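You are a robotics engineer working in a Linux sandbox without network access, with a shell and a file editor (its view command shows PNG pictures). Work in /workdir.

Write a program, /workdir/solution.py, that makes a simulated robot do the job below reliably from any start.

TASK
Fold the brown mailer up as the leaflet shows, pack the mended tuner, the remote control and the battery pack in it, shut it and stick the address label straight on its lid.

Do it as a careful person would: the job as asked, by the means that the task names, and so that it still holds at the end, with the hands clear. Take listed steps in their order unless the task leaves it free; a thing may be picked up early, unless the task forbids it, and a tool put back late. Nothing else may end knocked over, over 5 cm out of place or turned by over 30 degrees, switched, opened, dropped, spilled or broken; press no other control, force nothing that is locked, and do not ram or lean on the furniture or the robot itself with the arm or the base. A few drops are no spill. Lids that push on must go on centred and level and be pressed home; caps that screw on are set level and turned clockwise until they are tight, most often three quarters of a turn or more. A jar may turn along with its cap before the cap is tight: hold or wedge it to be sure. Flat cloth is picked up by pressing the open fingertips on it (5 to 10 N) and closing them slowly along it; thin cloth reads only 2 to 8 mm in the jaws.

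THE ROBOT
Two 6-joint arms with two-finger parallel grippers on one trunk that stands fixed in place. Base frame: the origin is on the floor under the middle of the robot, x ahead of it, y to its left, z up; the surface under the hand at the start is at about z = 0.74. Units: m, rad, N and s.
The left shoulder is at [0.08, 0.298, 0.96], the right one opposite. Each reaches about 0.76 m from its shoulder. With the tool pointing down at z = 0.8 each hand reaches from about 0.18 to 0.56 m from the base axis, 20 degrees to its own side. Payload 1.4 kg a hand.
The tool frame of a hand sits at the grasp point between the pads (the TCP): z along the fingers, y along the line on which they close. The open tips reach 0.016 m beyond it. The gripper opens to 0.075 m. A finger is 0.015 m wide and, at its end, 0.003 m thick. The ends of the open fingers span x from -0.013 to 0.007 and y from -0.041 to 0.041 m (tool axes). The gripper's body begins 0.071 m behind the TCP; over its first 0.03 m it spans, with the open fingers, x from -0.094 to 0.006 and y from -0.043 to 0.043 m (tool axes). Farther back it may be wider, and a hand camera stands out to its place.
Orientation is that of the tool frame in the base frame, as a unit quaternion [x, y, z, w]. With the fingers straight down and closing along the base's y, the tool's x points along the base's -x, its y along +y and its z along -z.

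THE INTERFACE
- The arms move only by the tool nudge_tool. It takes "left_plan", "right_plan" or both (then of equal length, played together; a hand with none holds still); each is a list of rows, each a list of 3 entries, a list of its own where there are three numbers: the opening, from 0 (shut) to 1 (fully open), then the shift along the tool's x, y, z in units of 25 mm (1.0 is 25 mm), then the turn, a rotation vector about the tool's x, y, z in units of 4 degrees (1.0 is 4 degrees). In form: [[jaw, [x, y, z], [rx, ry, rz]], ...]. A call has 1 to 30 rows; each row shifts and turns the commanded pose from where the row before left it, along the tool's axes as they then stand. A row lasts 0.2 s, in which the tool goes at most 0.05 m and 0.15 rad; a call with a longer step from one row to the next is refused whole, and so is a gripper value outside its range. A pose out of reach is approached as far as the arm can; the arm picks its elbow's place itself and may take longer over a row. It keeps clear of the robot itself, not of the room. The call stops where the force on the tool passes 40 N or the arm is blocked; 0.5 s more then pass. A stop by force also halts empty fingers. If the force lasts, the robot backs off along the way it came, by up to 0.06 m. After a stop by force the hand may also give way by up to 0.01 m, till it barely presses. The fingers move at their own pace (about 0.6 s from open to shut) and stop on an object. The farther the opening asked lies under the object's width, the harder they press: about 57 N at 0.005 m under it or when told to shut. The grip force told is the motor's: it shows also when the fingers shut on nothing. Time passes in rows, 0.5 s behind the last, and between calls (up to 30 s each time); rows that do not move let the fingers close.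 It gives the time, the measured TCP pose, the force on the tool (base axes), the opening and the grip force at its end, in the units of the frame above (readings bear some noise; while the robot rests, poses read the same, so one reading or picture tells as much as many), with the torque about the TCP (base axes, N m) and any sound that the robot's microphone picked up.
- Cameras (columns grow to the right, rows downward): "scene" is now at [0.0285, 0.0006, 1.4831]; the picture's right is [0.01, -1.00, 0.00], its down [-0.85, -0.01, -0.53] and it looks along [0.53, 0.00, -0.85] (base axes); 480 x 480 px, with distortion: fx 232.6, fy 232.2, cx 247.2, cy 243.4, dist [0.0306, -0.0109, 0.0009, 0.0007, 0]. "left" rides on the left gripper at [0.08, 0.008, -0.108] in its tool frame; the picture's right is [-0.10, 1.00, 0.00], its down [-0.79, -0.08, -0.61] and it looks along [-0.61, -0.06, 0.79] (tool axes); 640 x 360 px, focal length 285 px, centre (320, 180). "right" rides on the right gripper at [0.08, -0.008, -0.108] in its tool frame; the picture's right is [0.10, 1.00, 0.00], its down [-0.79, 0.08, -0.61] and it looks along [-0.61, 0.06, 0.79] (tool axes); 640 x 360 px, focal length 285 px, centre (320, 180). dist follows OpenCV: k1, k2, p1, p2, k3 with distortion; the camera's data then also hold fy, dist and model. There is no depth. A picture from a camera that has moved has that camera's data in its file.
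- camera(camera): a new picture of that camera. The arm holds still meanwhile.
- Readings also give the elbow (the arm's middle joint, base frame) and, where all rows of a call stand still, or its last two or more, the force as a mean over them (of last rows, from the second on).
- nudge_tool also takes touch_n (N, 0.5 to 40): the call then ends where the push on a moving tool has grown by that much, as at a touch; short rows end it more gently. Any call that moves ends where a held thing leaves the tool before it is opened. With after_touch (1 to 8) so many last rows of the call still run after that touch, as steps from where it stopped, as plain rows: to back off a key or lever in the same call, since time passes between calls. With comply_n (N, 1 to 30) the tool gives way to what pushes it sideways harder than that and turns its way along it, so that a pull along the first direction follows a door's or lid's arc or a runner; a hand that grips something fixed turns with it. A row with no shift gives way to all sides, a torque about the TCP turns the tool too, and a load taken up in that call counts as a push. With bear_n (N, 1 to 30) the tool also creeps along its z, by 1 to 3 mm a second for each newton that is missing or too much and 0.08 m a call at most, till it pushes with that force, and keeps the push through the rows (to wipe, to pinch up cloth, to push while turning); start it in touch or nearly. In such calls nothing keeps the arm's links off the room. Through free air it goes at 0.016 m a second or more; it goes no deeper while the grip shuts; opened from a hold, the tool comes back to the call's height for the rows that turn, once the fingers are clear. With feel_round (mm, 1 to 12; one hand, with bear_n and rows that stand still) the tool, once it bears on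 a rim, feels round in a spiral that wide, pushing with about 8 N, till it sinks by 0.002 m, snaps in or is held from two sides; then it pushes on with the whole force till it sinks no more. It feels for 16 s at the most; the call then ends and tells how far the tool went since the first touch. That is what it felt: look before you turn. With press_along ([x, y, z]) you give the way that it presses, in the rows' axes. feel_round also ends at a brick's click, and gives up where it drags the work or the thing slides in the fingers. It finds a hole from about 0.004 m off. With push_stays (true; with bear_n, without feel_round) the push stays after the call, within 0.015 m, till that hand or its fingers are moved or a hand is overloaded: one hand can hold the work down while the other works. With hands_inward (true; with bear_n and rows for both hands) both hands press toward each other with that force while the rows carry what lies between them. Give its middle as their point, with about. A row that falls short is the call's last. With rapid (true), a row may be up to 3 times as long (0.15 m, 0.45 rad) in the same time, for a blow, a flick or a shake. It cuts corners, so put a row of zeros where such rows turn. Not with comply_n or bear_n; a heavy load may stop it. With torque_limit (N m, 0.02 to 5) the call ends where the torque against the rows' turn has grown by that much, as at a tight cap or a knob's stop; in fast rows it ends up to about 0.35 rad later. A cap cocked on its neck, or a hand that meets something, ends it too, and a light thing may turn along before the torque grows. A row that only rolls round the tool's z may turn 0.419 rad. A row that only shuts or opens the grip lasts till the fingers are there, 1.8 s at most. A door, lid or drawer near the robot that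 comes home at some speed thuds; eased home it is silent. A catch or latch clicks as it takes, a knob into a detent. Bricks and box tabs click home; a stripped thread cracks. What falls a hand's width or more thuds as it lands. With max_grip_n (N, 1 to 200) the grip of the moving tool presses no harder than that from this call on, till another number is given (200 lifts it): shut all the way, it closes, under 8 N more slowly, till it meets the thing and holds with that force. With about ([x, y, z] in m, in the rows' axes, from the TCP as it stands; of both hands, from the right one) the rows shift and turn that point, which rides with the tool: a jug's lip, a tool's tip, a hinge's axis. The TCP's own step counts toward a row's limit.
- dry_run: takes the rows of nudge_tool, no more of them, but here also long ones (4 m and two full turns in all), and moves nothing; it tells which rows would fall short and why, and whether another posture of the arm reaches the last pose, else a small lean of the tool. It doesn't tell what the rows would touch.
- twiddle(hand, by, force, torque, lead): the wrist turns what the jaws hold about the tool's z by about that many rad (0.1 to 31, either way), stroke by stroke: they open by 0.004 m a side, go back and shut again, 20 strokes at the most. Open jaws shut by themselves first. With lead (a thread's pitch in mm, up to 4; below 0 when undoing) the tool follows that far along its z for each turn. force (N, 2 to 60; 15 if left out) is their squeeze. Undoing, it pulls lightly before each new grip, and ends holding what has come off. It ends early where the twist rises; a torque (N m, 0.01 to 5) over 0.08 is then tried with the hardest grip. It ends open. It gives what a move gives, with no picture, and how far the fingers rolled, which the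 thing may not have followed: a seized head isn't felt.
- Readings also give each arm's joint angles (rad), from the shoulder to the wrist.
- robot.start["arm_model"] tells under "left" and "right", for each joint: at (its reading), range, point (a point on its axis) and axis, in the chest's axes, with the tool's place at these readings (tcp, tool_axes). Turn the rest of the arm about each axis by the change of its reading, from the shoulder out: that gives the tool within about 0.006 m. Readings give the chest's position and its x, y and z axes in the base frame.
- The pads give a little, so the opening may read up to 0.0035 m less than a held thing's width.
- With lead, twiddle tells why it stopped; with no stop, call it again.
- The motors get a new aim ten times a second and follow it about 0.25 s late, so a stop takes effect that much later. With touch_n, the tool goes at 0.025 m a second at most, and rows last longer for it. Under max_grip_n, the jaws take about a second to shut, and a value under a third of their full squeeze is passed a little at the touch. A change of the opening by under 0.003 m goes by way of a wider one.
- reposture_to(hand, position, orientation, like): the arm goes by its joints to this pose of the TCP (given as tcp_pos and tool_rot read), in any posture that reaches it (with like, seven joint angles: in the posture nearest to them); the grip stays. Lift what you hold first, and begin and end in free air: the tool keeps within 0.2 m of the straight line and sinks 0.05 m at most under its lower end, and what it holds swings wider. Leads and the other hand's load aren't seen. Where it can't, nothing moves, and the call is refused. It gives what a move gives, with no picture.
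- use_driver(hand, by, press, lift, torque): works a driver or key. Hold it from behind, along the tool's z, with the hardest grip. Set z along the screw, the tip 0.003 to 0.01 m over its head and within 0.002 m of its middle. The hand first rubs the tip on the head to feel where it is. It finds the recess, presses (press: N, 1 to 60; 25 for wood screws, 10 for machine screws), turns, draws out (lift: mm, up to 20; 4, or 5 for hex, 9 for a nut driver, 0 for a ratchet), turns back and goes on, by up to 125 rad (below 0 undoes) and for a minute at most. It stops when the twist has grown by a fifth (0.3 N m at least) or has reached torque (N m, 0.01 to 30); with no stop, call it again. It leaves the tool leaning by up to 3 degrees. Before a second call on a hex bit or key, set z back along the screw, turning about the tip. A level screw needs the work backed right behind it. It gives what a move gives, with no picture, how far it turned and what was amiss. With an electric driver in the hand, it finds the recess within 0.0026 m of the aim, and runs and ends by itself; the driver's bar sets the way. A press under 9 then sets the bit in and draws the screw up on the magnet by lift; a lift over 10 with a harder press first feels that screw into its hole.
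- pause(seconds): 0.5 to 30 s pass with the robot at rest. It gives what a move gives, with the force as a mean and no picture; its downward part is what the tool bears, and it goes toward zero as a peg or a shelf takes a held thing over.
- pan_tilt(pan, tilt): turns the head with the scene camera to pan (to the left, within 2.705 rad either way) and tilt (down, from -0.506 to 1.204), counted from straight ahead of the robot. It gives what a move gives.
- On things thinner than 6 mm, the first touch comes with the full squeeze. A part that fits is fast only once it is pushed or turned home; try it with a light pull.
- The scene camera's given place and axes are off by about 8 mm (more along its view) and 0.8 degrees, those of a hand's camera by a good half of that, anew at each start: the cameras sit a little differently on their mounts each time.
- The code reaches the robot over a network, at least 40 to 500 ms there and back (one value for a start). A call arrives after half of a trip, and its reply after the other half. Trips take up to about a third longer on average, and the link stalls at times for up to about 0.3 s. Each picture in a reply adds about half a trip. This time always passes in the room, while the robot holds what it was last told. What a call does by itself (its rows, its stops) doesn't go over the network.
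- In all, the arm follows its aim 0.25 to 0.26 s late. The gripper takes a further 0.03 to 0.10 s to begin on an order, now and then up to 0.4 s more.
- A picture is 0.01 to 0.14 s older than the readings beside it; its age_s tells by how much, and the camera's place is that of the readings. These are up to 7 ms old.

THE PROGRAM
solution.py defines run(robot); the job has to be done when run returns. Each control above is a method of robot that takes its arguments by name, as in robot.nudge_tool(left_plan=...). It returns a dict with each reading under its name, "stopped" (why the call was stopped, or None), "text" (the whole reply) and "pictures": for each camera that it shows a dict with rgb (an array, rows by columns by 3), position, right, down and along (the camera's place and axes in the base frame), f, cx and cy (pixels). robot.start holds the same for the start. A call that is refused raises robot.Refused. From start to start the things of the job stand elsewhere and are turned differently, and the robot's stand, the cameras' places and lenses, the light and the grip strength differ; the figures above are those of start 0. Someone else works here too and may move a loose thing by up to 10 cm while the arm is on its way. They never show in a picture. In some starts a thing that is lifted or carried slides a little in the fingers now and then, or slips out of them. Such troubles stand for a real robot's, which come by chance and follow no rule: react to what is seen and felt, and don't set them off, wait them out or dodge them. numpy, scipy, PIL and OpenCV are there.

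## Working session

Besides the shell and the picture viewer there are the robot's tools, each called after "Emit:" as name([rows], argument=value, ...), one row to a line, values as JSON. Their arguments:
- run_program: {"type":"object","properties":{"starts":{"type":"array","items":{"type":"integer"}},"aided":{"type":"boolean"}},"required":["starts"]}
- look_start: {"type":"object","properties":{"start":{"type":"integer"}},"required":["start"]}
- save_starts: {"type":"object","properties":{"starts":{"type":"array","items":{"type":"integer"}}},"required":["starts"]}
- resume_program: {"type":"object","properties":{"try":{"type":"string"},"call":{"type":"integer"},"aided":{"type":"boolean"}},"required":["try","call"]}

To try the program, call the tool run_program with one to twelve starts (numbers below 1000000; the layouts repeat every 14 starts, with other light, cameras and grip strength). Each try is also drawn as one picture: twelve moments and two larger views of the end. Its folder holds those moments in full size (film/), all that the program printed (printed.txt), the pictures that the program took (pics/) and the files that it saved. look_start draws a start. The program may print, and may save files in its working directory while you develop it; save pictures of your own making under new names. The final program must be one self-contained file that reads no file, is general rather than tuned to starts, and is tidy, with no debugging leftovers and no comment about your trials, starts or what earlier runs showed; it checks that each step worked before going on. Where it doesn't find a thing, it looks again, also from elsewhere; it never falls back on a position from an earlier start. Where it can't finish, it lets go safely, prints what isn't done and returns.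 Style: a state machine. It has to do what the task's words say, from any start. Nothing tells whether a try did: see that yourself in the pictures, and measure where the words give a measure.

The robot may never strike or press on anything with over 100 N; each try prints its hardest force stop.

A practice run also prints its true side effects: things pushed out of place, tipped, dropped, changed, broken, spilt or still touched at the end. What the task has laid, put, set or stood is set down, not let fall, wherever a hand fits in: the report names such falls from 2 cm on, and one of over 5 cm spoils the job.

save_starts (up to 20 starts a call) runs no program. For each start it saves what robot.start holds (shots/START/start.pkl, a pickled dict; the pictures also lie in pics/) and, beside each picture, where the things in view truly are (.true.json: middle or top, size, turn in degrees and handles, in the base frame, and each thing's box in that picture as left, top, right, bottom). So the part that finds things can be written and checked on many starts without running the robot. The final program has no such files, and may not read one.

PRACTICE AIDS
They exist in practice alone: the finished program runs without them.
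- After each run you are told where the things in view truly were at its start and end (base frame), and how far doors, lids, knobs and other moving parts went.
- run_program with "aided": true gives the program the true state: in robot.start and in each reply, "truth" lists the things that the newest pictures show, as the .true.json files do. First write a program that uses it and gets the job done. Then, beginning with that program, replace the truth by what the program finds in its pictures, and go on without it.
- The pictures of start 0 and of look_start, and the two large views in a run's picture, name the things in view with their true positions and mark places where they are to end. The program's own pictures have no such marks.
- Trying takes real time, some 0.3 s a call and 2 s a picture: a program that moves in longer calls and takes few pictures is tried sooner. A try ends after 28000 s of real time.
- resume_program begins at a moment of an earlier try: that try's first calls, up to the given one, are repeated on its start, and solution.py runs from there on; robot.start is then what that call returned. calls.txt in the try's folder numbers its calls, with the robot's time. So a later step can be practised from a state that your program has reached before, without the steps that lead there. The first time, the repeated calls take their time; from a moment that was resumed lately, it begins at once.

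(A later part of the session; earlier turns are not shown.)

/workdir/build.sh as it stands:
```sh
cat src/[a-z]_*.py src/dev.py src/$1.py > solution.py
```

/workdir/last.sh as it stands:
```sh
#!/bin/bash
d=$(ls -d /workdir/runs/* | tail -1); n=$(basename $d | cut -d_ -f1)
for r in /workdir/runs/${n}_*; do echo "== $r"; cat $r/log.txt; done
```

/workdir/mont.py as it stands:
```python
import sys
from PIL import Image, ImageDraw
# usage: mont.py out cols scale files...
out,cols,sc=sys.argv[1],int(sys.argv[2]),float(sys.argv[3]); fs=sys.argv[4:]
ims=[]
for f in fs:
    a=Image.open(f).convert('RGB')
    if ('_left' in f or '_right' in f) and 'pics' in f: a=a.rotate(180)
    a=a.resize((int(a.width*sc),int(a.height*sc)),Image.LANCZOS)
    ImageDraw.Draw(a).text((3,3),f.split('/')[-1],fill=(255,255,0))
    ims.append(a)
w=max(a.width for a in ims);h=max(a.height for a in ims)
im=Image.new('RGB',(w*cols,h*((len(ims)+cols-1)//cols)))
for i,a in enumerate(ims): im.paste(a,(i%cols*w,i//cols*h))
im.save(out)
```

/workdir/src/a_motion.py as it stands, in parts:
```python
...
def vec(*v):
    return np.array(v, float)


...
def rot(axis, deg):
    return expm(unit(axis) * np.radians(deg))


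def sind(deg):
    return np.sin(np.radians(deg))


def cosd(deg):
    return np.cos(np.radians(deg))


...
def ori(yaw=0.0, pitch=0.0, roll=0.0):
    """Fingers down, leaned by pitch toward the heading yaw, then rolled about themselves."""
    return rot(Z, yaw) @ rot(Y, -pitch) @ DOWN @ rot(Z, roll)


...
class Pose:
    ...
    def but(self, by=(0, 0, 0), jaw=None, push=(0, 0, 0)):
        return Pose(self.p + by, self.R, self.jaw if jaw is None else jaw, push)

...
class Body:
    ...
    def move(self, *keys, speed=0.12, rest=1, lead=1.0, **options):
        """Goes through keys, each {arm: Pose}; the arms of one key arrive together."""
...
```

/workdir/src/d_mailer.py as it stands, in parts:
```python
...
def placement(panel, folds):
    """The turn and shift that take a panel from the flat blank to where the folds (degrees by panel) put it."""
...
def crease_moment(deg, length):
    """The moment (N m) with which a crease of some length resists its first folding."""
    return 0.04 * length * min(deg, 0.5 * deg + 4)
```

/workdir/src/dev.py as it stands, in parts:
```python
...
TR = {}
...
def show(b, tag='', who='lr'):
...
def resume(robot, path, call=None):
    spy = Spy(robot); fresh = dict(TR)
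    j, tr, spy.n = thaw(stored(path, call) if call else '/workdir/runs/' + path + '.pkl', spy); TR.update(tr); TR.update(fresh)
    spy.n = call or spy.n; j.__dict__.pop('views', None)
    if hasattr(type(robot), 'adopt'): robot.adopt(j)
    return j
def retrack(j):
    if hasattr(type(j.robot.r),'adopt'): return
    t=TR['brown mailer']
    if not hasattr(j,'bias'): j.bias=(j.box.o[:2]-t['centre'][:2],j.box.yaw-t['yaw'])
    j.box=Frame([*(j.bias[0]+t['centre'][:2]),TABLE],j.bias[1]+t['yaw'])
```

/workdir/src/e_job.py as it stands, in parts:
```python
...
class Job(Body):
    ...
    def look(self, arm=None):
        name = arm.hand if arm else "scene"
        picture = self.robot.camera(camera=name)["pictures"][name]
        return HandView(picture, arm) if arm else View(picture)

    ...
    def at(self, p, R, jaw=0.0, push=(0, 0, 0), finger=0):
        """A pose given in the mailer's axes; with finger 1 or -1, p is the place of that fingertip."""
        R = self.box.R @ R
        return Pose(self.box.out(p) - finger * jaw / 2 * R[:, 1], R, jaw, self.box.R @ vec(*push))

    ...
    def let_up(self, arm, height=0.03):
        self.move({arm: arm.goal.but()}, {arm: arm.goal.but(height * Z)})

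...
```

Emit:
resume_program(try="034_start12", call=71, aided=true)

```text
start 12: the program ran to its end; ended at 205 s after 24 calls; force stops 0; side effects: parcel is still touched; picture: runs/037_start12/film.png
truly, at the start (base frame, m): brown mailer middle [0.362, -0.005, 0.741], turned -93.0 degrees; mended tuner middle [0.496, 0.295, 0.749], turned -1.0 degrees; brown mailer inside top [0.366, -0.006, 0.743], turned -93.0 degrees; remote control middle [0.332, 0.303, 0.748], turned -89.0 degrees; battery pack middle [0.663, 0.245, 0.748], turned -66.0 degrees; address label middle [0.358, -0.433, 0.815], turned -68.0 degrees; brown mailer left inner wall middle [0.374, 0.213, 0.741], turned to 0.0 degrees (shut 90.0, open 0.0); brown mailer left wall top middle [0.372, 0.174, 0.741], turned to 0.0 degrees (shut 90.0, open 0.0); brown mailer right outer wall middle [0.354, -0.145, 0.741], turned to 0.0 degrees (shut 90.0, open 0.0); brown mailer right front ear middle [0.256, -0.129, 0.741], turned to -0.0 degrees (shut 90.0, open 0.0); brown mailer left outer wall middle [0.37, 0.134, 0.741], turned to 0.0 degrees (shut 90.0, open 0.0); brown mailer right wall top middle [0.352, -0.185, 0.741], turned to 0.0 degrees (shut 90.0, open 0.0); brown mailer front wall middle [0.262, 0.0, 0.741], turned to 0.0 degrees (shut 90.0, open 0.0); brown mailer left front ear middle [0.27, 0.129, 0.741], turned to -0.0 degrees (shut 90.0, open 0.0); brown mailer right inner wall middle [0.35, -0.224, 0.741], turned to 0.0 degrees (shut 90.0, open 0.0); brown mailer right back ear middle [0.454, -0.14, 0.741], turned to 0.0 degrees (shut 90.0, open 0.0)
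truly, at the end (base frame, m): brown mailer middle [0.469, -0.016, 0.741], turned -92.0 degrees; mended tuner middle [0.496, 0.295, 0.749], turned -1.0 degrees; brown mailer inside top [0.473, -0.016, 0.743], turned -92.0 degrees; remote control middle [0.332, 0.303, 0.748], turned -89.0 degrees; address label middle [0.358, -0.433, 0.815], turned -68.0 degrees; brown mailer back wall middle [0.542, -0.019, 0.777], turned to 75.8 degrees (shut 90.0, open 0.0); brown mailer left outer wall middle [0.474, 0.124, 0.742], turned to 0.1 degrees (shut 90.0, open 0.0); brown mailer front wall middle [0.368, -0.012, 0.742], turned to 0.3 degrees (shut 90.0, open 0.0); brown mailer left back ear middle [0.551, 0.109, 0.774], turned to -9.4 degrees (shut 90.0, open 0.0); brown mailer right front ear middle [0.364, -0.141, 0.742], turned to -0.0 degrees (shut 90.0, open 0.0); brown mailer left wall top middle [0.476, 0.164, 0.742], turned to 0.0 degrees (shut 90.0, open 0.0); brown mailer right outer wall middle [0.463, -0.156, 0.742], turned to 0.0 degrees (shut 90.0, open 0.0); brown mailer left front ear middle [0.375, 0.117, 0.742], turned to 0.8 degrees (shut 90.0, open 0.0); brown mailer lid middle [0.564, -0.02, 0.873], turned to 1.6 degrees (shut 90.0, open 0.0); brown mailer left lid wing middle [0.568, 0.1, 0.874], turned to 1.0 degrees (shut 90.0, open 0.0); brown mailer right wall top middle [0.461, -0.196, 0.742], turned to -0.0 degrees (shut 90.0, open 0.0)
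truly, parts that move: brown mailer left inner wall turns from 90 (shut) to 0 (open) degrees: 0 at the start, 0 to 0 on the way, -0 at the end; brown mailer left wall top turns from 90 (shut) to 0 (open) degrees: 0 at the start, 0 to 0 on the way, 0 at the end; brown mailer right outer wall turns from 90 (shut) to 0 (open) degrees: 0 at the start, -0.3 to 0 on the way, 0 at the end; brown mailer right front ear turns from 90 (shut) to 0 (open) degrees: -0 at the start, -0 to -0 on the way, -0 at the end; brown mailer left outer wall turns from 90 (shut) to 0 (open) degrees: 0 at the start, 0 to 1.4 on the way, 0.1 at the end; brown mailer right wall top turns from 90 (shut) to 0 (open) degrees: 0 at the start, 0 to 0 on the way, -0 at the end; brown mailer front wall turns from 90 (shut) to 0 (open) degrees: 0 at the start, 0 to 6.2 on the way, 0.3 at the end; brown mailer left front ear turns from 90 (shut) to 0 (open) degrees: -0 at the start, -0 to 1 on the way, 0.8 at the end
```

```bash
cd /workdir && bash last.sh
```

```text
== /workdir/runs/037_start12
#73 148s moved: box(462,-7,745) y0 t2 B=73 Lid=7 lo=1 lw=2 | l(81,126,119)e(1,5,-2)r(1,1,1)F(2,1,1) r(81,-131,120)e(1,-9,-1)r(-0,1,-1)F(-9,-1,-1)
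#74 152s over: box(463,-11,741) y-1 t0 lfe=1 lbe=-2 rbe=-2 lw=2 B~136 | l(-21,131,79)e(-1,10,-8)r(0,1,1)F(2,5,3) r(-23,-130,78)e(-2,-8,-9)r(-0,1,-1)F(1,-5,4)
#75 154s over: box(461,-11,741) y-2 t0 lfe=1 lbe=-10 rbe=-10 lw=-7 rw=-7 | l(-32,131,67)e(6,10,1)r(0,-1,2)F(2,6,4) r(-35,-129,67)e(3,-8,1)r(-0,-1,-1)F(2,-6,4)
#77 170s held: box(461,-11,741) y-2 t0 lfe=1 lbe=-22 rbe=-22 lw=-7 rw=-8 | l(-34,131,64)e(4,10,-2)r(1,-1,2)F(2,6,4) r(-37,-129,64)e(1,-8,-2)r(-0,-1,-1)F(1,-4,4)
#79 177s free 0.07: box(467,-12,741) y-1 t0 B=82 Lid=1 lbe=-9 rbe=-9 lw=1 | l(85,125,123)e(4,3,2)r(1,-1,0)F(-4,-0,0) r(85,-126,120)e(4,-4,-1)r(-0,-1,-0)F(-5,1,0)
   !! miss left 0.0059 [ 0.0041  1.076   0.7041  1.4359  0.547  -1.4322]
   !! miss right 0.003 [-0.0607  1.0333  0.7883  1.4359  0.4604 -1.5969]
#81 178s off: box(467,-12,741) y-1 t0 lbe=-9 rbe=-9 lw=1 | 
#85 189s hold: box(468,-16,741) y-2 t0 B=76 Lid=2 lfe=1 lbe=-9 lw=1 | l(13,40,5)e(-2,-0,1)r(0,0,-0)F(0,0,17) r(-106,-41,37)e(-0,-0,-1)r(-0,0,0)F(-2,-4,1)
#88 196s in: box(468,-16,741) y-2 t0 B=76 Lid=2 lfe=1 lbe=-9 lw=1 | r(-97,-41,12)e(4,-0,3)r(-0,-0,0)F(-5,1,-2)
#90 198s arc3: box(468,-16,741) y-2 t0 B=76 Lid=2 lfe=1 lbe=-9 lw=1 | r(-96,-42,11)e(4,-1,0)r(-0,-1,-0)F(-2,4,-1)
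#91 200s arc6: box(468,-16,741) y-2 t0 B=76 Lid=2 lfe=1 lbe=-9 lw=1 | r(-96,-42,13)e(4,-2,-0)r(-0,-0,-0)F(-1,3,-2)
#92 202s arc9: box(468,-16,741) y-2 t0 B=76 Lid=2 lfe=1 lbe=-9 lw=1 | r(-96,-43,14)e(3,-3,-2)r(-1,-0,-0)F(-3,3,-1)
#93 204s arc18: box(469,-16,741) y-2 t0 F=6 B=76 Lid=2 lfe=1 lbe=-9 lw=1 | r(-95,-43,22)e(1,-3,-5)r(-1,0,-0)F(-5,1,-4)
#94 205s arc30: box(469,-16,741) y-2 t0 B=76 Lid=2 lfe=1 lbe=-9 lw=1 | r(-52,-35,58)e(38,5,17)r(2,-8,-2)F(-1,1,-3)
```

```bash
cd /workdir && cat > src/exp24.py <<'EOF'
def run(robot):
    j=resume(robot,'037_start12',89)
    L,R=j.left,j.right
    def edge(deg=0,pitch=-8,along=0,down=0,beyond=0,above=0,tilt=12,jaw=0.075):
        Rp=rot(Y,-tilt)@ori(90,pitch)
        ray,n=vec(-cosd(deg),0,sind(deg)),vec(sind(deg),0,cosd(deg))
        return j.at(vec(-0.064,-0.035,0)+(0.073+beyond)*ray+above*Z+0.006*Rp[:,0],Rp,jaw,crease_moment(deg,0.2)/0.073*n-along*ray-down*Z,np.sign(-Rp[0,1]))
    for deg,pitch in ((4,-8),(7,-8),(10,-8),(11,5),(12,20),(13,35),(18,35),(24,35),(30,35)):
        j.move({R:edge(deg,pitch,5.5)},speed=0.03);show(j,f'arc{deg},{pitch}','r');j.look(L)
EOF
bash build.sh exp24
```

```text
(no output)
```

Emit:
resume_program(try="037_start12", call=89, aided=true)

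```text
start 12: the program ran to its end; ended at 211 s after 18 calls; force stops 0; side effects: parcel is still touched; picture: runs/038_start12/film.png
truly, at the start (base frame, m): brown mailer middle [0.362, -0.005, 0.741], turned -93.0 degrees; mended tuner middle [0.496, 0.295, 0.749], turned -1.0 degrees; brown mailer inside top [0.366, -0.006, 0.743], turned -93.0 degrees; remote control middle [0.332, 0.303, 0.748], turned -89.0 degrees; battery pack middle [0.663, 0.245, 0.748], turned -66.0 degrees; address label middle [0.358, -0.433, 0.815], turned -68.0 degrees; brown mailer left inner wall middle [0.374, 0.213, 0.741], turned to 0.0 degrees (shut 90.0, open 0.0); brown mailer left wall top middle [0.372, 0.174, 0.741], turned to 0.0 degrees (shut 90.0, open 0.0); brown mailer right outer wall middle [0.354, -0.145, 0.741], turned to 0.0 degrees (shut 90.0, open 0.0); brown mailer right front ear middle [0.256, -0.129, 0.741], turned to -0.0 degrees (shut 90.0, open 0.0); brown mailer left outer wall middle [0.37, 0.134, 0.741], turned to 0.0 degrees (shut 90.0, open 0.0); brown mailer right wall top middle [0.352, -0.185, 0.741], turned to 0.0 degrees (shut 90.0, open 0.0); brown mailer front wall middle [0.262, 0.0, 0.741], turned to 0.0 degrees (shut 90.0, open 0.0); brown mailer left front ear middle [0.27, 0.129, 0.741], turned to -0.0 degrees (shut 90.0, open 0.0); brown mailer right inner wall middle [0.35, -0.224, 0.741], turned to 0.0 degrees (shut 90.0, open 0.0); brown mailer right back ear middle [0.454, -0.14, 0.741], turned to 0.0 degrees (shut 90.0, open 0.0)
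truly, at the end (base frame, m): brown mailer middle [0.468, -0.016, 0.741], turned -92.0 degrees; mended tuner middle [0.496, 0.295, 0.749], turned -1.0 degrees; brown mailer inside top [0.472, -0.016, 0.743], turned -92.0 degrees; remote control middle [0.332, 0.303, 0.748], turned -89.0 degrees; address label middle [0.358, -0.433, 0.815], turned -68.0 degrees; brown mailer back wall middle [0.541, -0.019, 0.777], turned to 75.7 degrees (shut 90.0, open 0.0); brown mailer left outer wall middle [0.474, 0.124, 0.742], turned to 0.1 degrees (shut 90.0, open 0.0); brown mailer front wall middle [0.368, -0.012, 0.742], turned to 0.5 degrees (shut 90.0, open 0.0); brown mailer left back ear middle [0.551, 0.109, 0.774], turned to -9.4 degrees (shut 90.0, open 0.0); brown mailer right front ear middle [0.364, -0.141, 0.742], turned to -0.0 degrees (shut 90.0, open 0.0); brown mailer left wall top middle [0.476, 0.164, 0.742], turned to 0.0 degrees (shut 90.0, open 0.0); brown mailer right outer wall middle [0.463, -0.156, 0.742], turned to 0.0 degrees (shut 90.0, open 0.0); brown mailer left front ear middle [0.375, 0.117, 0.742], turned to 0.8 degrees (shut 90.0, open 0.0); brown mailer lid middle [0.564, -0.02, 0.873], turned to 1.6 degrees (shut 90.0, open 0.0); brown mailer left lid wing middle [0.568, 0.1, 0.874], turned to 1.0 degrees (shut 90.0, open 0.0); brown mailer right wall top middle [0.461, -0.196, 0.742], turned to -0.0 degrees (shut 90.0, open 0.0)
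truly, parts that move: brown mailer left inner wall turns from 90 (shut) to 0 (open) degrees: 0 at the start, 0 to 0 on the way, -0 at the end; brown mailer left wall top turns from 90 (shut) to 0 (open) degrees: 0 at the start, 0 to 0 on the way, 0 at the end; brown mailer right outer wall turns from 90 (shut) to 0 (open) degrees: 0 at the start, -0.3 to 0 on the way, 0 at the end; brown mailer right front ear turns from 90 (shut) to 0 (open) degrees: -0 at the start, -0 to -0 on the way, -0 at the end; brown mailer left outer wall turns from 90 (shut) to 0 (open) degrees: 0 at the start, 0 to 1.4 on the way, 0.1 at the end; brown mailer right wall top turns from 90 (shut) to 0 (open) degrees: 0 at the start, 0 to 0 on the way, -0 at the end; brown mailer front wall turns from 90 (shut) to 0 (open) degrees: 0 at the start, 0 to 4.3 on the way, 0.5 at the end; brown mailer left front ear turns from 90 (shut) to 0 (open) degrees: -0 at the start, -0 to 1 on the way, 0.8 at the end
```

```bash
cd /workdir && bash last.sh; ls runs/037_start12/pics
```

```text
== /workdir/runs/038_start12
#90 198s arc4,-8: box(468,-16,741) y-2 t0 F=1 B=76 Lid=2 lfe=1 lbe=-9 lw=1 | r(-96,-42,12)e(5,-1,-2)r(-0,-0,0)F(-4,1,-3)
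#92 199s arc7,-8: box(468,-16,741) y-2 t0 F=2 B=76 Lid=2 lfe=1 lbe=-9 lw=1 | r(-96,-42,14)e(4,-1,-3)r(-0,-0,0)F(-5,1,-4)
#94 200s arc10,-8: box(468,-16,741) y-2 t0 F=4 B=76 Lid=2 lfe=1 lbe=-9 lw=1 | r(-96,-42,16)e(3,-1,-5)r(-0,-0,0)F(-4,1,-4)
#96 202s arc11,5: box(468,-16,741) y-2 t0 B=76 Lid=2 lfe=1 lbe=-9 lw=1 | r(-75,-33,27)e(24,8,6)r(1,-5,1)F(2,6,-2)
#98 204s arc12,20: box(468,-16,741) y-2 t0 B=76 Lid=2 lfe=1 lbe=-9 lw=1 | r(-57,-31,39)e(41,9,18)r(2,-8,-2)F(3,4,-2)
#100 207s arc13,35: box(468,-16,741) y-2 t0 B=76 Lid=2 lfe=1 lbe=-9 lw=1 | r(-55,-36,40)e(43,4,19)r(1,-9,-2)F(3,2,-2)
#102 208s arc18,35: box(468,-16,741) y-2 t0 B=76 Lid=2 lfe=1 lbe=-9 lw=1 | r(-52,-34,47)e(44,6,20)r(1,-9,-2)F(-1,0,-3)
#104 209s arc24,35: box(468,-16,741) y-2 t0 B=76 Lid=2 lfe=1 lbe=-9 lw=1 | r(-51,-36,53)e(42,4,19)r(1,-9,-2)F(-0,0,-3)
#106 211s arc30,35: box(468,-16,741) y-2 t0 B=76 Lid=2 lfe=1 lbe=-9 lw=1 | r(-48,-38,59)e(42,2,18)r(1,-9,-2)F(-1,1,-3)
104_scene.json
104_scene.png
108_scene.json
108_scene.png
117_right.json
117_right.png
124_right.json
124_right.png
```

```bash
cd /workdir && ls runs/038_start12/pics | grep png; python3 mont.py v/a.png 2 1 runs/037_start12/pics/117_right.png $(ls runs/038_start12/pics/*left.png | sed -n '1p;3p') runs/037_start12/pics/108_scene.png
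```

```text
119_right.png
121_left.png
123_left.png
125_left.png
127_left.png
129_left.png
132_left.png
134_left.png
136_left.png
138_left.png
```

View /workdir/v/a.png

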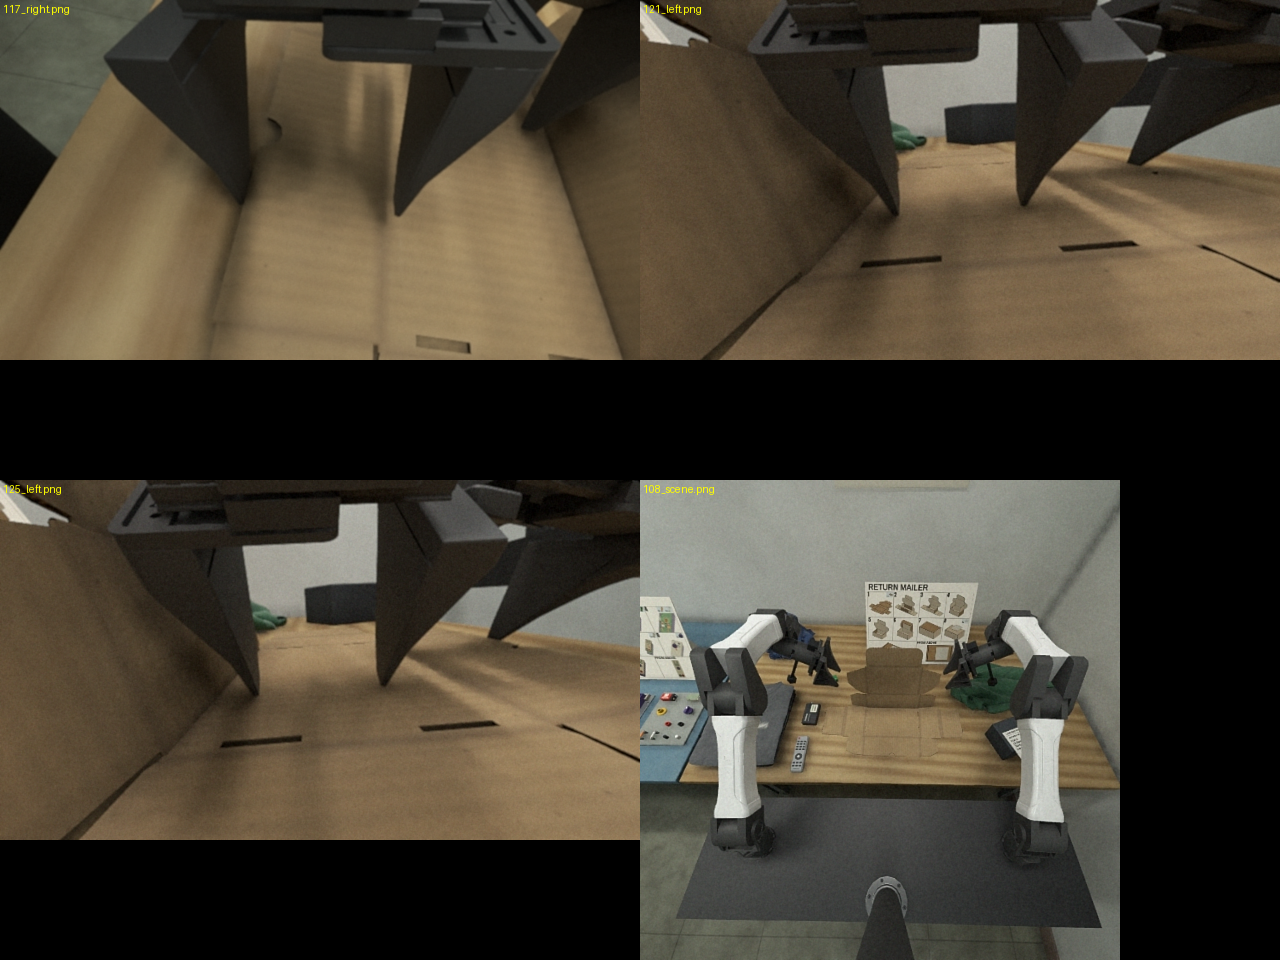

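```bash
cd /workdir && cat > src/exp24.py <<'EOF'
def run(robot):
    j=resume(robot,'037_start12',89)
    L,R=j.left,j.right
    def edge(deg=0,pitch=0,along=0,down=0,beyond=0,above=0,jaw=0.075):
        Rp=rot(Y,-tilt)@ori(90,pitch)
        ray,n=vec(-cosd(deg),0,sind(deg)),vec(sind(deg),0,cosd(deg))
        return j.at(vec(-0.064,-0.035,0)+(0.073+beyond)*ray+above*Z+0.006*Rp[:,0],Rp,jaw,crease_moment(deg,0.2)/0.073*n-along*ray-down*Z,np.sign(-Rp[0,1]))
    for i,(tilt,F,sp) in enumerate(((12,5,0.12),(12,5,0.24),(5,5,0.12),(12,3,0.12),(20,5,0.12),(12,7,0.12),(5,7,0.2),(30,5,0.12))):
        if i:
            j.move({R:edge(beyond=0.005,above=0.008)});j.move({R:edge(beyond=0.005)},speed=0.02)
            j.move(*[{R:edge(0,0,a,d)} for a,d in ((1,0),(1,7),(2,0),(2,7),(F-1,5),(F,2))],speed=0.04);show(j,'in','r')
        j.move(*[{R:edge(d,0,F)} for d in (15,30)],speed=sp);show(j,f'{tilt,F,sp}','r')
        j.move({R:edge(15,0,3)},{R:edge(15,beyond=0.012).but()});retrack(j)
        if TR['brown mailer front wall']['now']>3: break
EOF
bash build.sh exp24
```

```text
(no output)
```

Emit:
resume_program(try="037_start12", call=89, aided=true)

```text
start 12: the program ran to its end; ended at 251 s after 27 calls; force stops 0; side effects: parcel is still touched; picture: runs/039_start12/film.png
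truly, at the start (base frame, m): brown mailer middle [0.362, -0.005, 0.741], turned -93.0 degrees; mended tuner middle [0.496, 0.295, 0.749], turned -1.0 degrees; brown mailer inside top [0.366, -0.006, 0.743], turned -93.0 degrees; remote control middle [0.332, 0.303, 0.748], turned -89.0 degrees; battery pack middle [0.663, 0.245, 0.748], turned -66.0 degrees; address label middle [0.358, -0.433, 0.815], turned -68.0 degrees; brown mailer left inner wall middle [0.374, 0.213, 0.741], turned to 0.0 degrees (shut 90.0, open 0.0); brown mailer left wall top middle [0.372, 0.174, 0.741], turned to 0.0 degrees (shut 90.0, open 0.0); brown mailer right outer wall middle [0.354, -0.145, 0.741], turned to 0.0 degrees (shut 90.0, open 0.0); brown mailer right front ear middle [0.256, -0.129, 0.741], turned to -0.0 degrees (shut 90.0, open 0.0); brown mailer left outer wall middle [0.37, 0.134, 0.741], turned to 0.0 degrees (shut 90.0, open 0.0); brown mailer right wall top middle [0.352, -0.185, 0.741], turned to 0.0 degrees (shut 90.0, open 0.0); brown mailer front wall middle [0.262, 0.0, 0.741], turned to 0.0 degrees (shut 90.0, open 0.0); brown mailer left front ear middle [0.27, 0.129, 0.741], turned to -0.0 degrees (shut 90.0, open 0.0); brown mailer right inner wall middle [0.35, -0.224, 0.741], turned to 0.0 degrees (shut 90.0, open 0.0); brown mailer right back ear middle [0.454, -0.14, 0.741], turned to 0.0 degrees (shut 90.0, open 0.0)
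truly, at the end (base frame, m): brown mailer middle [0.474, -0.017, 0.741], turned -90.0 degrees; mended tuner middle [0.496, 0.295, 0.749], turned -1.0 degrees; brown mailer inside top [0.478, -0.017, 0.743], turned -90.0 degrees; remote control middle [0.332, 0.303, 0.748], turned -89.0 degrees; address label middle [0.358, -0.433, 0.815], turned -68.0 degrees; brown mailer front wall middle [0.374, -0.016, 0.745], turned to 4.8 degrees (shut 90.0, open 0.0); brown mailer back wall middle [0.548, -0.017, 0.777], turned to 75.4 degrees (shut 90.0, open 0.0); brown mailer left outer wall middle [0.475, 0.123, 0.742], turned to 0.1 degrees (shut 90.0, open 0.0); brown mailer left back ear middle [0.552, 0.112, 0.774], turned to -9.4 degrees (shut 90.0, open 0.0); brown mailer right front ear middle [0.375, -0.145, 0.744], turned to 0.0 degrees (shut 90.0, open 0.0); brown mailer left wall top middle [0.475, 0.163, 0.742], turned to 0.0 degrees (shut 90.0, open 0.0); brown mailer left front ear middle [0.376, 0.112, 0.745], turned to 0.8 degrees (shut 90.0, open 0.0); brown mailer lid middle [0.571, -0.017, 0.873], turned to 1.7 degrees (shut 90.0, open 0.0); brown mailer left lid wing middle [0.57, 0.103, 0.873], turned to 1.0 degrees (shut 90.0, open 0.0); brown mailer right outer wall middle [0.474, -0.157, 0.742], turned to 0.0 degrees (shut 90.0, open 0.0); brown mailer left inner wall middle [0.475, 0.203, 0.742], turned to -0.0 degrees (shut 90.0, open 0.0)
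truly, parts that move: brown mailer left inner wall turns from 90 (shut) to 0 (open) degrees: 0 at the start, 0 to 0 on the way, -0 at the end; brown mailer left wall top turns from 90 (shut) to 0 (open) degrees: 0 at the start, 0 to 0 on the way, 0 at the end; brown mailer right outer wall turns from 90 (shut) to 0 (open) degrees: 0 at the start, 0 to 0 on the way, 0 at the end; brown mailer right front ear turns from 90 (shut) to 0 (open) degrees: -0 at the start, -0 to -0 on the way, 0 at the end; brown mailer left outer wall turns from 90 (shut) to 0 (open) degrees: 0 at the start, 0 to 0.1 on the way, 0.1 at the end; brown mailer right wall top turns from 90 (shut) to 0 (open) degrees: 0 at the start, 0 to 0 on the way, 0 at the end; brown mailer front wall turns from 90 (shut) to 0 (open) degrees: 0 at the start, 0 to 20 on the way, 4.8 at the end; brown mailer left front ear turns from 90 (shut) to 0 (open) degrees: -0 at the start, -0 to 0.9 on the way, 0.8 at the end
```

```bash
cd /workdir && bash last.sh
```

```text
== /workdir/runs/039_start12
#90 198s (12, 5, 0.12): box(468,-16,741) y-2 t0 B=76 Lid=2 lfe=1 lbe=-9 lw=1 | r(-79,-40,41)e(12,1,-4)r(-1,-2,1)F(-3,0,-4)
#94 207s in: box(468,-16,741) y-2 t0 B=76 Lid=2 lfe=1 lbe=-9 lw=1 | r(-97,-40,10)e(3,1,2)r(0,-1,0)F(-5,1,-1)
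#95 208s (12, 5, 0.24): box(469,-16,741) y-2 t0 B=76 Lid=2 lfe=1 lbe=-9 lw=1 | r(-80,-42,42)e(10,-1,-2)r(-1,-2,1)F(-4,0,-4)
#99 217s in: box(469,-16,741) y-2 t0 B=76 Lid=2 lfe=1 lbe=-9 lw=1 | r(-96,-41,5)e(3,0,2)r(-0,-0,0)F(-4,0,-1)
#100 218s (5, 5, 0.12): box(469,-16,741) y-2 t0 B=76 Lid=2 lfe=1 lbe=-9 lw=1 | r(-90,-48,26)e(-1,-7,-13)r(-2,0,3)F(-6,1,-6)
#104 227s in: box(469,-16,741) y-2 t0 B=76 Lid=2 lfe=1 lbe=-9 lw=1 | r(-98,-41,9)e(2,0,2)r(-0,-0,0)F(-1,4,2)
#105 228s (12, 3, 0.12): box(469,-16,741) y-2 t0 B=76 Lid=2 lfe=1 lbe=-9 lw=1 | r(-81,-42,44)e(9,-1,-0)r(-1,-2,1)F(-4,0,-3)
#109 238s in: box(469,-16,741) y-2 t0 B=76 Lid=2 lfe=1 lbe=-9 lw=1 | r(-98,-40,16)e(4,1,3)r(0,-0,0)F(-6,0,-2)
#110 239s (20, 5, 0.12): box(469,-16,741) y-2 t0 F=1 B=76 Lid=2 lfe=1 lbe=-9 lw=1 | r(-64,-29,65)e(28,12,16)r(3,-6,-0)F(-0,-0,-1)
#114 248s in: box(470,-16,741) y-2 t0 F=1 B=76 Lid=2 lfe=1 lbe=-9 lw=1 | r(-96,-42,10)e(5,-1,2)r(-0,-1,0)F(-9,-2,-2)
#115 249s (12, 7, 0.12): box(474,-17,741) y0 t0 F=20 B=75 Lid=2 lfe=1 lbe=-9 lw=1 | r(-85,-45,35)e(5,-4,-9)r(-1,-0,0)F(-6,0,-4)
```

```bash
cd /workdir && cat > src/exp25.py <<'EOF'
def ear(j,A,t,wall,ph,r=0.04,load=1.0,jaw=0.0):
    s=A.side;name='front' if t<0 else 'back'
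    Rp,sh=placement((name+' ear',s),{name:wall,(name+' ear',s):ph})
    p=Rp@vec(t*0.106,s*(0.1005+r),-0.003)+sh
    return j.at(p,ori(-s*(80 if t<0 else 95),62),jaw,load*crease_moment(max(ph,0),0.067)/r*Rp[:,2])
def run(robot):
    j=resume(robot,'039_start12',115)
    L,R=j.left,j.right;retrack(j)
    def edge(deg,pitch,along,tilt,jaw,lag):
        Rp=rot(Y,-tilt)@ori(90,pitch)
        ray,n=vec(-cosd(deg),0,sind(deg)),vec(sind(deg),0,cosd(deg))
        return j.at(vec(-0.064,-0.04,0)+0.073*ray-lag*Z,Rp,jaw,crease_moment(deg,0.2)/0.073*n-along*ray,np.sign(-Rp[0,1]))
    j.move({R:edge(42,5,6,12,0.06,0.002)},{R:edge(55,15,4,12,0.045,0.008)},speed=0.06);show(j,'55')
    j.move({R:edge(70,28,2,10,0.03,0.016)},{R:edge(88,38,1,3,0.025,0.026)},speed=0.06);show(j,'88')
    hold=j.at((-0.064,-0.04,0.047),ori(90,38),0,(3,0,0))
    j.move({R:hold},rest=4,max_grip_n=60);show(j,f'pinch {R.width}')
    j.move({R:hold.but(push=(0,0,-8))});j.let_up(L,0.06);show(j,'holder off')
    j.move({L:j.at((-0.02,0.19,0.07),ori(-85,62))},{L:ear(j,L,-1,90,-15,0.09,0)},{L:ear(j,L,-1,90,-25,0.045)},speed=0.15);j.look();retrack(j);show(j,'ready')
    j.move(*[{L:ear(j,L,-1,90,ph)} for ph in (0,30,60,90,120)],speed=0.05);show(j,'ear')
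    j.move(*[{L:ear(j,L,-1,90,ph,load=l)} for ph,l in ((90,0.5),(60,0))],{L:j.at((0,0.19,0.045),ori(-85,62))},{L:ear(j,L,1,76,-15,0.09,0)},{L:ear(j,L,1,76,-30,0.047)});retrack(j);show(j,'ready')
    j.move(*[{L:ear(j,L,1,w,ph)} for w,ph in ((77,0),(79,30),(80,60),(78,90),(76,120))],speed=0.05);show(j,'ear')
    j.move(*[{L:ear(j,L,1,76,ph,load=l)} for ph,l in ((90,0.5),(60,0))],{L:j.at((0,0.19,0.05),ori(-85,62))});j.look();show(j,'done')
EOF
bash build.sh exp25; python3 mock.py 12
```

```text
time 29 calls 10
#116 2s 55 <- hands 10 f- f- 1/6
#120 11s holder off <- hands 24 f- f- 10/10
#124 22s ready <- miss left 0.0183 [ 0.0698  1.4553  0.42    1.4359  0.492 
#125 26s ear <- miss left 0.0113 [ 0.2027  1.0382  1.2042  0.8067  0.5171
```

Emit:
resume_program(try="039_start12", call=115, aided=true)

```text
start 12: the program ran to its end; ended at 277 s after 12 calls; force stops 0; side effects: none; picture: runs/040_start12/film.png
truly, at the start (base frame, m): brown mailer middle [0.362, -0.005, 0.741], turned -93.0 degrees; mended tuner middle [0.496, 0.295, 0.749], turned -1.0 degrees; brown mailer inside top [0.366, -0.006, 0.743], turned -93.0 degrees; remote control middle [0.332, 0.303, 0.748], turned -89.0 degrees; battery pack middle [0.663, 0.245, 0.748], turned -66.0 degrees; address label middle [0.358, -0.433, 0.815], turned -68.0 degrees; brown mailer left inner wall middle [0.374, 0.213, 0.741], turned to 0.0 degrees (shut 90.0, open 0.0); brown mailer left wall top middle [0.372, 0.174, 0.741], turned to 0.0 degrees (shut 90.0, open 0.0); brown mailer right outer wall middle [0.354, -0.145, 0.741], turned to 0.0 degrees (shut 90.0, open 0.0); brown mailer right front ear middle [0.256, -0.129, 0.741], turned to -0.0 degrees (shut 90.0,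 open 0.0); brown mailer left outer wall middle [0.37, 0.134, 0.741], turned to 0.0 degrees (shut 90.0, open 0.0); brown mailer right wall top middle [0.352, -0.185, 0.741], turned to 0.0 degrees (shut 90.0, open 0.0); brown mailer front wall middle [0.262, 0.0, 0.741], turned to 0.0 degrees (shut 90.0, open 0.0); brown mailer left front ear middle [0.27, 0.129, 0.741], turned to -0.0 degrees (shut 90.0, open 0.0); brown mailer right inner wall middle [0.35, -0.224, 0.741], turned to 0.0 degrees (shut 90.0, open 0.0); brown mailer right back ear middle [0.454, -0.14, 0.741], turned to 0.0 degrees (shut 90.0, open 0.0)
truly, at the end (base frame, m): brown mailer middle [0.451, -0.088, 0.741], turned -82.0 degrees; mended tuner middle [0.479, 0.297, 0.749], turned -8.0 degrees; brown mailer inside top [0.455, -0.087, 0.743], turned -82.0 degrees; remote control middle [0.332, 0.303, 0.748], turned -89.0 degrees; battery pack middle [0.663, 0.245, 0.748], turned -66.0 degrees; brown mailer front wall middle [0.352, -0.102, 0.744], turned to 3.3 degrees (shut 90.0, open 0.0); brown mailer left inner wall middle [0.419, 0.129, 0.742], turned to 0.0 degrees (shut 90.0, open 0.0); brown mailer left wall top middle [0.425, 0.09, 0.742], turned to 0.0 degrees (shut 90.0, open 0.0); brown mailer left front ear middle [0.334, 0.025, 0.744], turned to 0.8 degrees (shut 90.0, open 0.0); brown mailer back wall middle [0.521, -0.077, 0.778], turned to 80.8 degrees (shut 90.0, open 0.0); brown mailer left back ear middle [0.505, 0.05, 0.776], turned to -6.4 degrees (shut 90.0, open 0.0); brown mailer right front ear middle [0.372, -0.23, 0.744], turned to 0.1 degrees (shut 90.0, open 0.0); brown mailer left outer wall middle [0.431, 0.051, 0.742], turned to 0.0 degrees (shut 90.0, open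 0.0); brown mailer right outer wall middle [0.472, -0.226, 0.742], turned to 0.0 degrees (shut 90.0, open 0.0); brown mailer left lid wing middle [0.515, 0.043, 0.876], turned to 2.1 degrees (shut 90.0, open 0.0); brown mailer lid middle [0.534, -0.075, 0.876], turned to 2.3 degrees (shut 90.0, open 0.0)
truly, parts that move: brown mailer left inner wall turns from 90 (shut) to 0 (open) degrees: 0 at the start, 0 to 0 on the way, 0 at the end; brown mailer left wall top turns from 90 (shut) to 0 (open) degrees: 0 at the start, 0 to 0 on the way, 0 at the end; brown mailer right outer wall turns from 90 (shut) to 0 (open) degrees: 0 at the start, 0 to 0 on the way, 0 at the end; brown mailer right front ear turns from 90 (shut) to 0 (open) degrees: -0 at the start, -0 to 0.1 on the way, 0.1 at the end; brown mailer left outer wall turns from 90 (shut) to 0 (open) degrees: 0 at the start, 0 to 0.1 on the way, 0 at the end; brown mailer right wall top turns from 90 (shut) to 0 (open) degrees: 0 at the start, 0 to 0 on the way, 0 at the end; brown mailer front wall turns from 90 (shut) to 0 (open) degrees: 0 at the start, 0 to 20 on the way, 3.3 at the end; brown mailer left front ear turns from 90 (shut) to 0 (open) degrees: -0 at the start, -0 to 0.9 on the way, 0.8 at the end
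```

```bash
cd /workdir && bash last.sh; python3 mont.py v/a.png 2 1.3 $(ls runs/040_start12/pics/*scene.png)
```

```text
== /workdir/runs/040_start12
#116 251s 55: box(476,-16,741) y1 t0 F=3 B=75 Lid=2 lfe=1 lbe=-9 lw=1 | l(10,44,5)e(2,-1,1)r(-1,0,0)F(-0,0,16) r(-51,-35,66)e(32,5,9)r(1,-6,-1)F(4,3,-2)
#117 254s 88: box(476,-16,741) y1 t0 F=3 B=75 Lid=2 lfe=1 lbe=-9 | l(10,44,4)e(1,-1,0)r(-1,0,0)F(2,-1,17) r(-13,-41,60)e(42,-1,12)r(0,-8,-1)F(-5,-1,1)
#118 256s pinch 0.0: box(476,-16,741) y1 t0 F=3 B=75 Lid=2 lfe=1 lbe=-9 lw=1 | l(10,44,4)e(1,-1,0)r(-1,0,0)F(-0,0,17) r(-38,-41,54)e(26,-1,7)r(0,-5,-1)F(-4,-2,0)
#120 260s holder off: box(476,-16,741) y1 t0 F=3 B=75 Lid=2 lfe=1 lbe=-9 lw=1 | l(10,44,68)e(2,-1,4)r(-1,0,-0)F(-1,0,0) r(-88,-65,19)e(-24,-25,-28)r(-6,5,-1)F(-1,-1,2)
#122 263s ready: box(476,-16,741) y1 t0 F=3 lfe=1 lbe=-9 rbe=-9 | l(-90,139,41)e(-3,-0,-3)r(-0,1,-0)F(1,2,2) r(-91,-64,19)e(-25,-24,-28)r(-6,5,-1)F(-0,0,2)
#123 267s ear: box(476,-16,741) y1 t0 F=3 B=75 lfe=1 lbe=-9 lw=1 | l(-48,70,42)e(-21,-14,-1)r(-2,3,-3)F(1,1,2) r(-92,-64,18)e(-25,-24,-29)r(-6,5,-1)F(0,-1,2)
   !! miss left 0.0102 [ 0.0747  1.4557  0.42    1.3098  0.5128 -1.5226]
#124 270s ready: box(475,-20,741) y0 t0 F=3 B=75 Lid=2 lbe=-9 lw=1 | l(95,141,18)e(-4,-4,-17)r(0,1,-0)F(0,1,-1) r(-90,-62,18)e(-25,-25,-29)r(-6,5,-1)F(-0,-0,2)
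#125 274s ear: box(453,-88,742) y7 t0 F=3 B=80 Lid=2 lfe=1 lbe=-6 lw=2 | l(49,72,60)e(10,-12,9)r(-3,-4,-1)F(-5,1,2) r(-91,-61,18)e(-26,-24,-29)r(-6,5,-1)F(-1,-1,2)
#127 276s done: box(451,-88,741) y8 t0 F=3 B=81 Lid=2 lfe=1 lbe=-6 lw=2 | l(-0,188,48)e(-0,-2,-2)r(-0,0,-0)F(5,1,-2) r(-92,-62,18)e(-26,-25,-29)r(-6,5,-1)F(0,-1,0)
```

View /workdir/v/a.png

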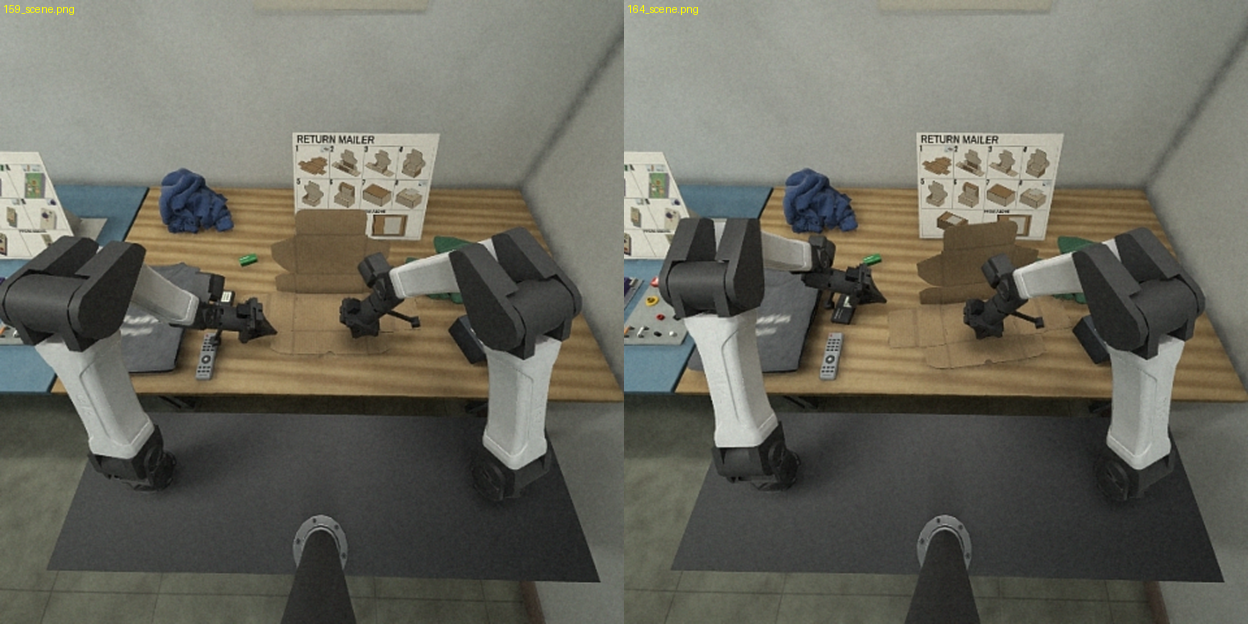

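```bash
cd /workdir && cat > src/exp25.py <<'EOF'
def ear(j,A,t,wall,ph,r=0.04,load=1.0,jaw=0.0):
    s=A.side;name='front' if t<0 else 'back'
    Rp,sh=placement((name+' ear',s),{name:wall,(name+' ear',s):ph})
    p=Rp@vec(t*0.108,s*(0.1005+r),-0.003)+sh
    return j.at(p,ori(-s*(80 if t<0 else 88),48),jaw,load*crease_moment(max(ph,0),0.067)/r*Rp[:,2])
def run(robot):
    j=resume(robot,'039_start12',116)
    L,R=j.left,j.right;retrack(j)
    def edge(deg,pitch,along,tilt,jaw,lag,beyond=0,down=0):
        Rp=rot(Y,-tilt)@ori(90,pitch)
        ray,n=vec(-cosd(deg),0,sind(deg)),vec(sind(deg),0,cosd(deg))
        return j.at(vec(-0.064,-0.04,0)+(0.073+beyond)*ray-lag*Z,Rp,jaw,crease_moment(deg,0.2)/0.073*n-along*ray-down*Z,np.sign(-Rp[0,1]))
    j.move({R:edge(0,0,0,35,0.04,-0.012,0.008)});j.move({R:edge(0,0,0,35,0.04,-0.001,0.006)},speed=0.02)
    j.move({R:edge(0,0,3,35,0.04,-0.002,-0.003)},{R:edge(10,0,5,35,0.04,0.008,-0.005)},{R:edge(25,5,5,35,0.04,0.01,-0.006)},speed=0.04);show(j,'25')
    j.move({R:edge(42,10,4,30,0.04,0.011,-0.004)},{R:edge(55,15,3,22,0.04,0.013,-0.003)},speed=0.06);show(j,'55')
    j.move({R:edge(70,28,2,12,0.03,0.018)},{R:edge(88,38,1,3,0.025,0.026)},speed=0.06);show(j,'88')
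    hold=j.at((-0.064,-0.04,0.047),ori(90,38),0,(3,0,0))
    j.move({R:hold},rest=4,max_grip_n=60);show(j,f'pinch {R.width}')
    if R.width<0.001 and not hasattr(robot,'adopt'): return
    j.move({R:hold.but(push=(0,0,-8))});j.let_up(L,0.06);show(j,'holder off')
    j.move({L:j.at((-0.02,0.19,0.07),ori(-85,48))},{L:ear(j,L,-1,90,-15,0.09,0)},{L:ear(j,L,-1,90,-25,0.045)},speed=0.15);j.look();retrack(j);show(j,'ready')
    j.move(*[{L:ear(j,L,-1,90,ph)} for ph in (0,30,60,90,120)],speed=0.05);show(j,'ear')
    j.move(*[{L:ear(j,L,-1,90,ph,load=l)} for ph,l in ((90,0.5),(60,0))],{L:j.at((0,0.19,0.045),ori(-85,48))},{L:ear(j,L,1,76,-15,0.09,0)},{L:ear(j,L,1,76,-30,0.047)});retrack(j);show(j,'ready')
    j.move(*[{L:ear(j,L,1,w,ph)} for w,ph in ((77,0),(79,30),(80,60),(78,90),(76,120))],speed=0.05);show(j,'ear')
    j.move(*[{L:ear(j,L,1,76,ph,load=l)} for ph,l in ((90,0.5),(60,0))],{L:j.at((0,0.19,0.05),ori(-85,48))});j.look();show(j,'done')
EOF
bash build.sh exp25; python3 mock.py 12
```

```text
time 35 calls 13
#124 18s holder off <- hands 24 f- f- 10/10
```

Emit:
resume_program(try="039_start12", call=116, aided=true)

```text
start 12: the program ran to its end; ended at 284 s after 15 calls; force stops 0; side effects: parcel front is still touched; picture: runs/041_start12/film.png
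truly, at the start (base frame, m): brown mailer middle [0.362, -0.005, 0.741], turned -93.0 degrees; mended tuner middle [0.496, 0.295, 0.749], turned -1.0 degrees; brown mailer inside top [0.366, -0.006, 0.743], turned -93.0 degrees; remote control middle [0.332, 0.303, 0.748], turned -89.0 degrees; battery pack middle [0.663, 0.245, 0.748], turned -66.0 degrees; address label middle [0.358, -0.433, 0.815], turned -68.0 degrees; brown mailer left inner wall middle [0.374, 0.213, 0.741], turned to 0.0 degrees (shut 90.0, open 0.0); brown mailer left wall top middle [0.372, 0.174, 0.741], turned to 0.0 degrees (shut 90.0, open 0.0); brown mailer right outer wall middle [0.354, -0.145, 0.741], turned to 0.0 degrees (shut 90.0, open 0.0); brown mailer right front ear middle [0.256, -0.129, 0.741], turned to -0.0 degrees (shut 90.0, open 0.0); brown mailer left outer wall middle [0.37, 0.134, 0.741], turned to 0.0 degrees (shut 90.0, open 0.0); brown mailer right wall top middle [0.352, -0.185, 0.741], turned to 0.0 degrees (shut 90.0, open 0.0); brown mailer front wall middle [0.262, 0.0, 0.741], turned to 0.0 degrees (shut 90.0, open 0.0); brown mailer left front ear middle [0.27, 0.129, 0.741], turned to -0.0 degrees (shut 90.0, open 0.0); brown mailer right inner wall middle [0.35, -0.224, 0.741], turned to 0.0 degrees (shut 90.0, open 0.0); brown mailer right back ear middle [0.454, -0.14, 0.741], turned to 0.0 degrees (shut 90.0, open 0.0)
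truly, at the end (base frame, m): brown mailer middle [0.483, -0.022, 0.741], turned -92.0 degrees; mended tuner middle [0.496, 0.295, 0.749], turned -1.0 degrees; brown mailer inside top [0.487, -0.022, 0.743], turned -92.0 degrees; remote control middle [0.332, 0.303, 0.748], turned -89.0 degrees; battery pack middle [0.663, 0.245, 0.748], turned -66.0 degrees; address label middle [0.358, -0.433, 0.815], turned -68.0 degrees; brown mailer front wall middle [0.417, -0.02, 0.778], turned to 88.1 degrees (shut 90.0, open 0.0); brown mailer left inner wall middle [0.491, 0.197, 0.742], turned to -0.0 degrees (shut 90.0, open 0.0); brown mailer left wall top middle [0.489, 0.157, 0.742], turned to 0.0 degrees (shut 90.0, open 0.0); brown mailer left outer wall middle [0.488, 0.118, 0.742], turned to 0.0 degrees (shut 90.0, open 0.0); brown mailer right front ear middle [0.413, -0.149, 0.777], turned to 0.0 degrees (shut 90.0, open 0.0); brown mailer left front ear middle [0.449, 0.087, 0.778], turned to 73.1 degrees (shut 90.0, open 0.0); brown mailer left back ear middle [0.566, 0.103, 0.774], turned to -9.3 degrees (shut 90.0, open 0.0); brown mailer right outer wall middle [0.477, -0.162, 0.742], turned to 0.0 degrees (shut 90.0, open 0.0); brown mailer left lid wing middle [0.566, 0.082, 0.878], turned to 57.5 degrees (shut 90.0, open 0.0); brown mailer back wall middle [0.557, -0.025, 0.776], turned to 72.6 degrees (shut 90.0, open 0.0)
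truly, parts that move: brown mailer left inner wall turns from 90 (shut) to 0 (open) degrees: 0 at the start, 0 to 0 on the way, -0 at the end; brown mailer left wall top turns from 90 (shut) to 0 (open) degrees: 0 at the start, 0 to 0 on the way, 0 at the end; brown mailer right outer wall turns from 90 (shut) to 0 (open) degrees: 0 at the start, 0 to 0 on the way, 0 at the end; brown mailer right front ear turns from 90 (shut) to 0 (open) degrees: -0 at the start, -0 to -0 on the way, 0 at the end; brown mailer left outer wall turns from 90 (shut) to 0 (open) degrees: 0 at the start, 0 to 0.1 on the way, 0 at the end; brown mailer right wall top turns from 90 (shut) to 0 (open) degrees: 0 at the start, 0 to 0 on the way, -0 at the end; brown mailer front wall turns from 90 (shut) to 0 (open) degrees: 0 at the start, 0 to 90.7 on the way, 88.1 at the end; brown mailer left front ear turns from 90 (shut) to 0 (open) degrees: -0 at the start, -0 to 143.4 on the way, 73.1 at the end
```

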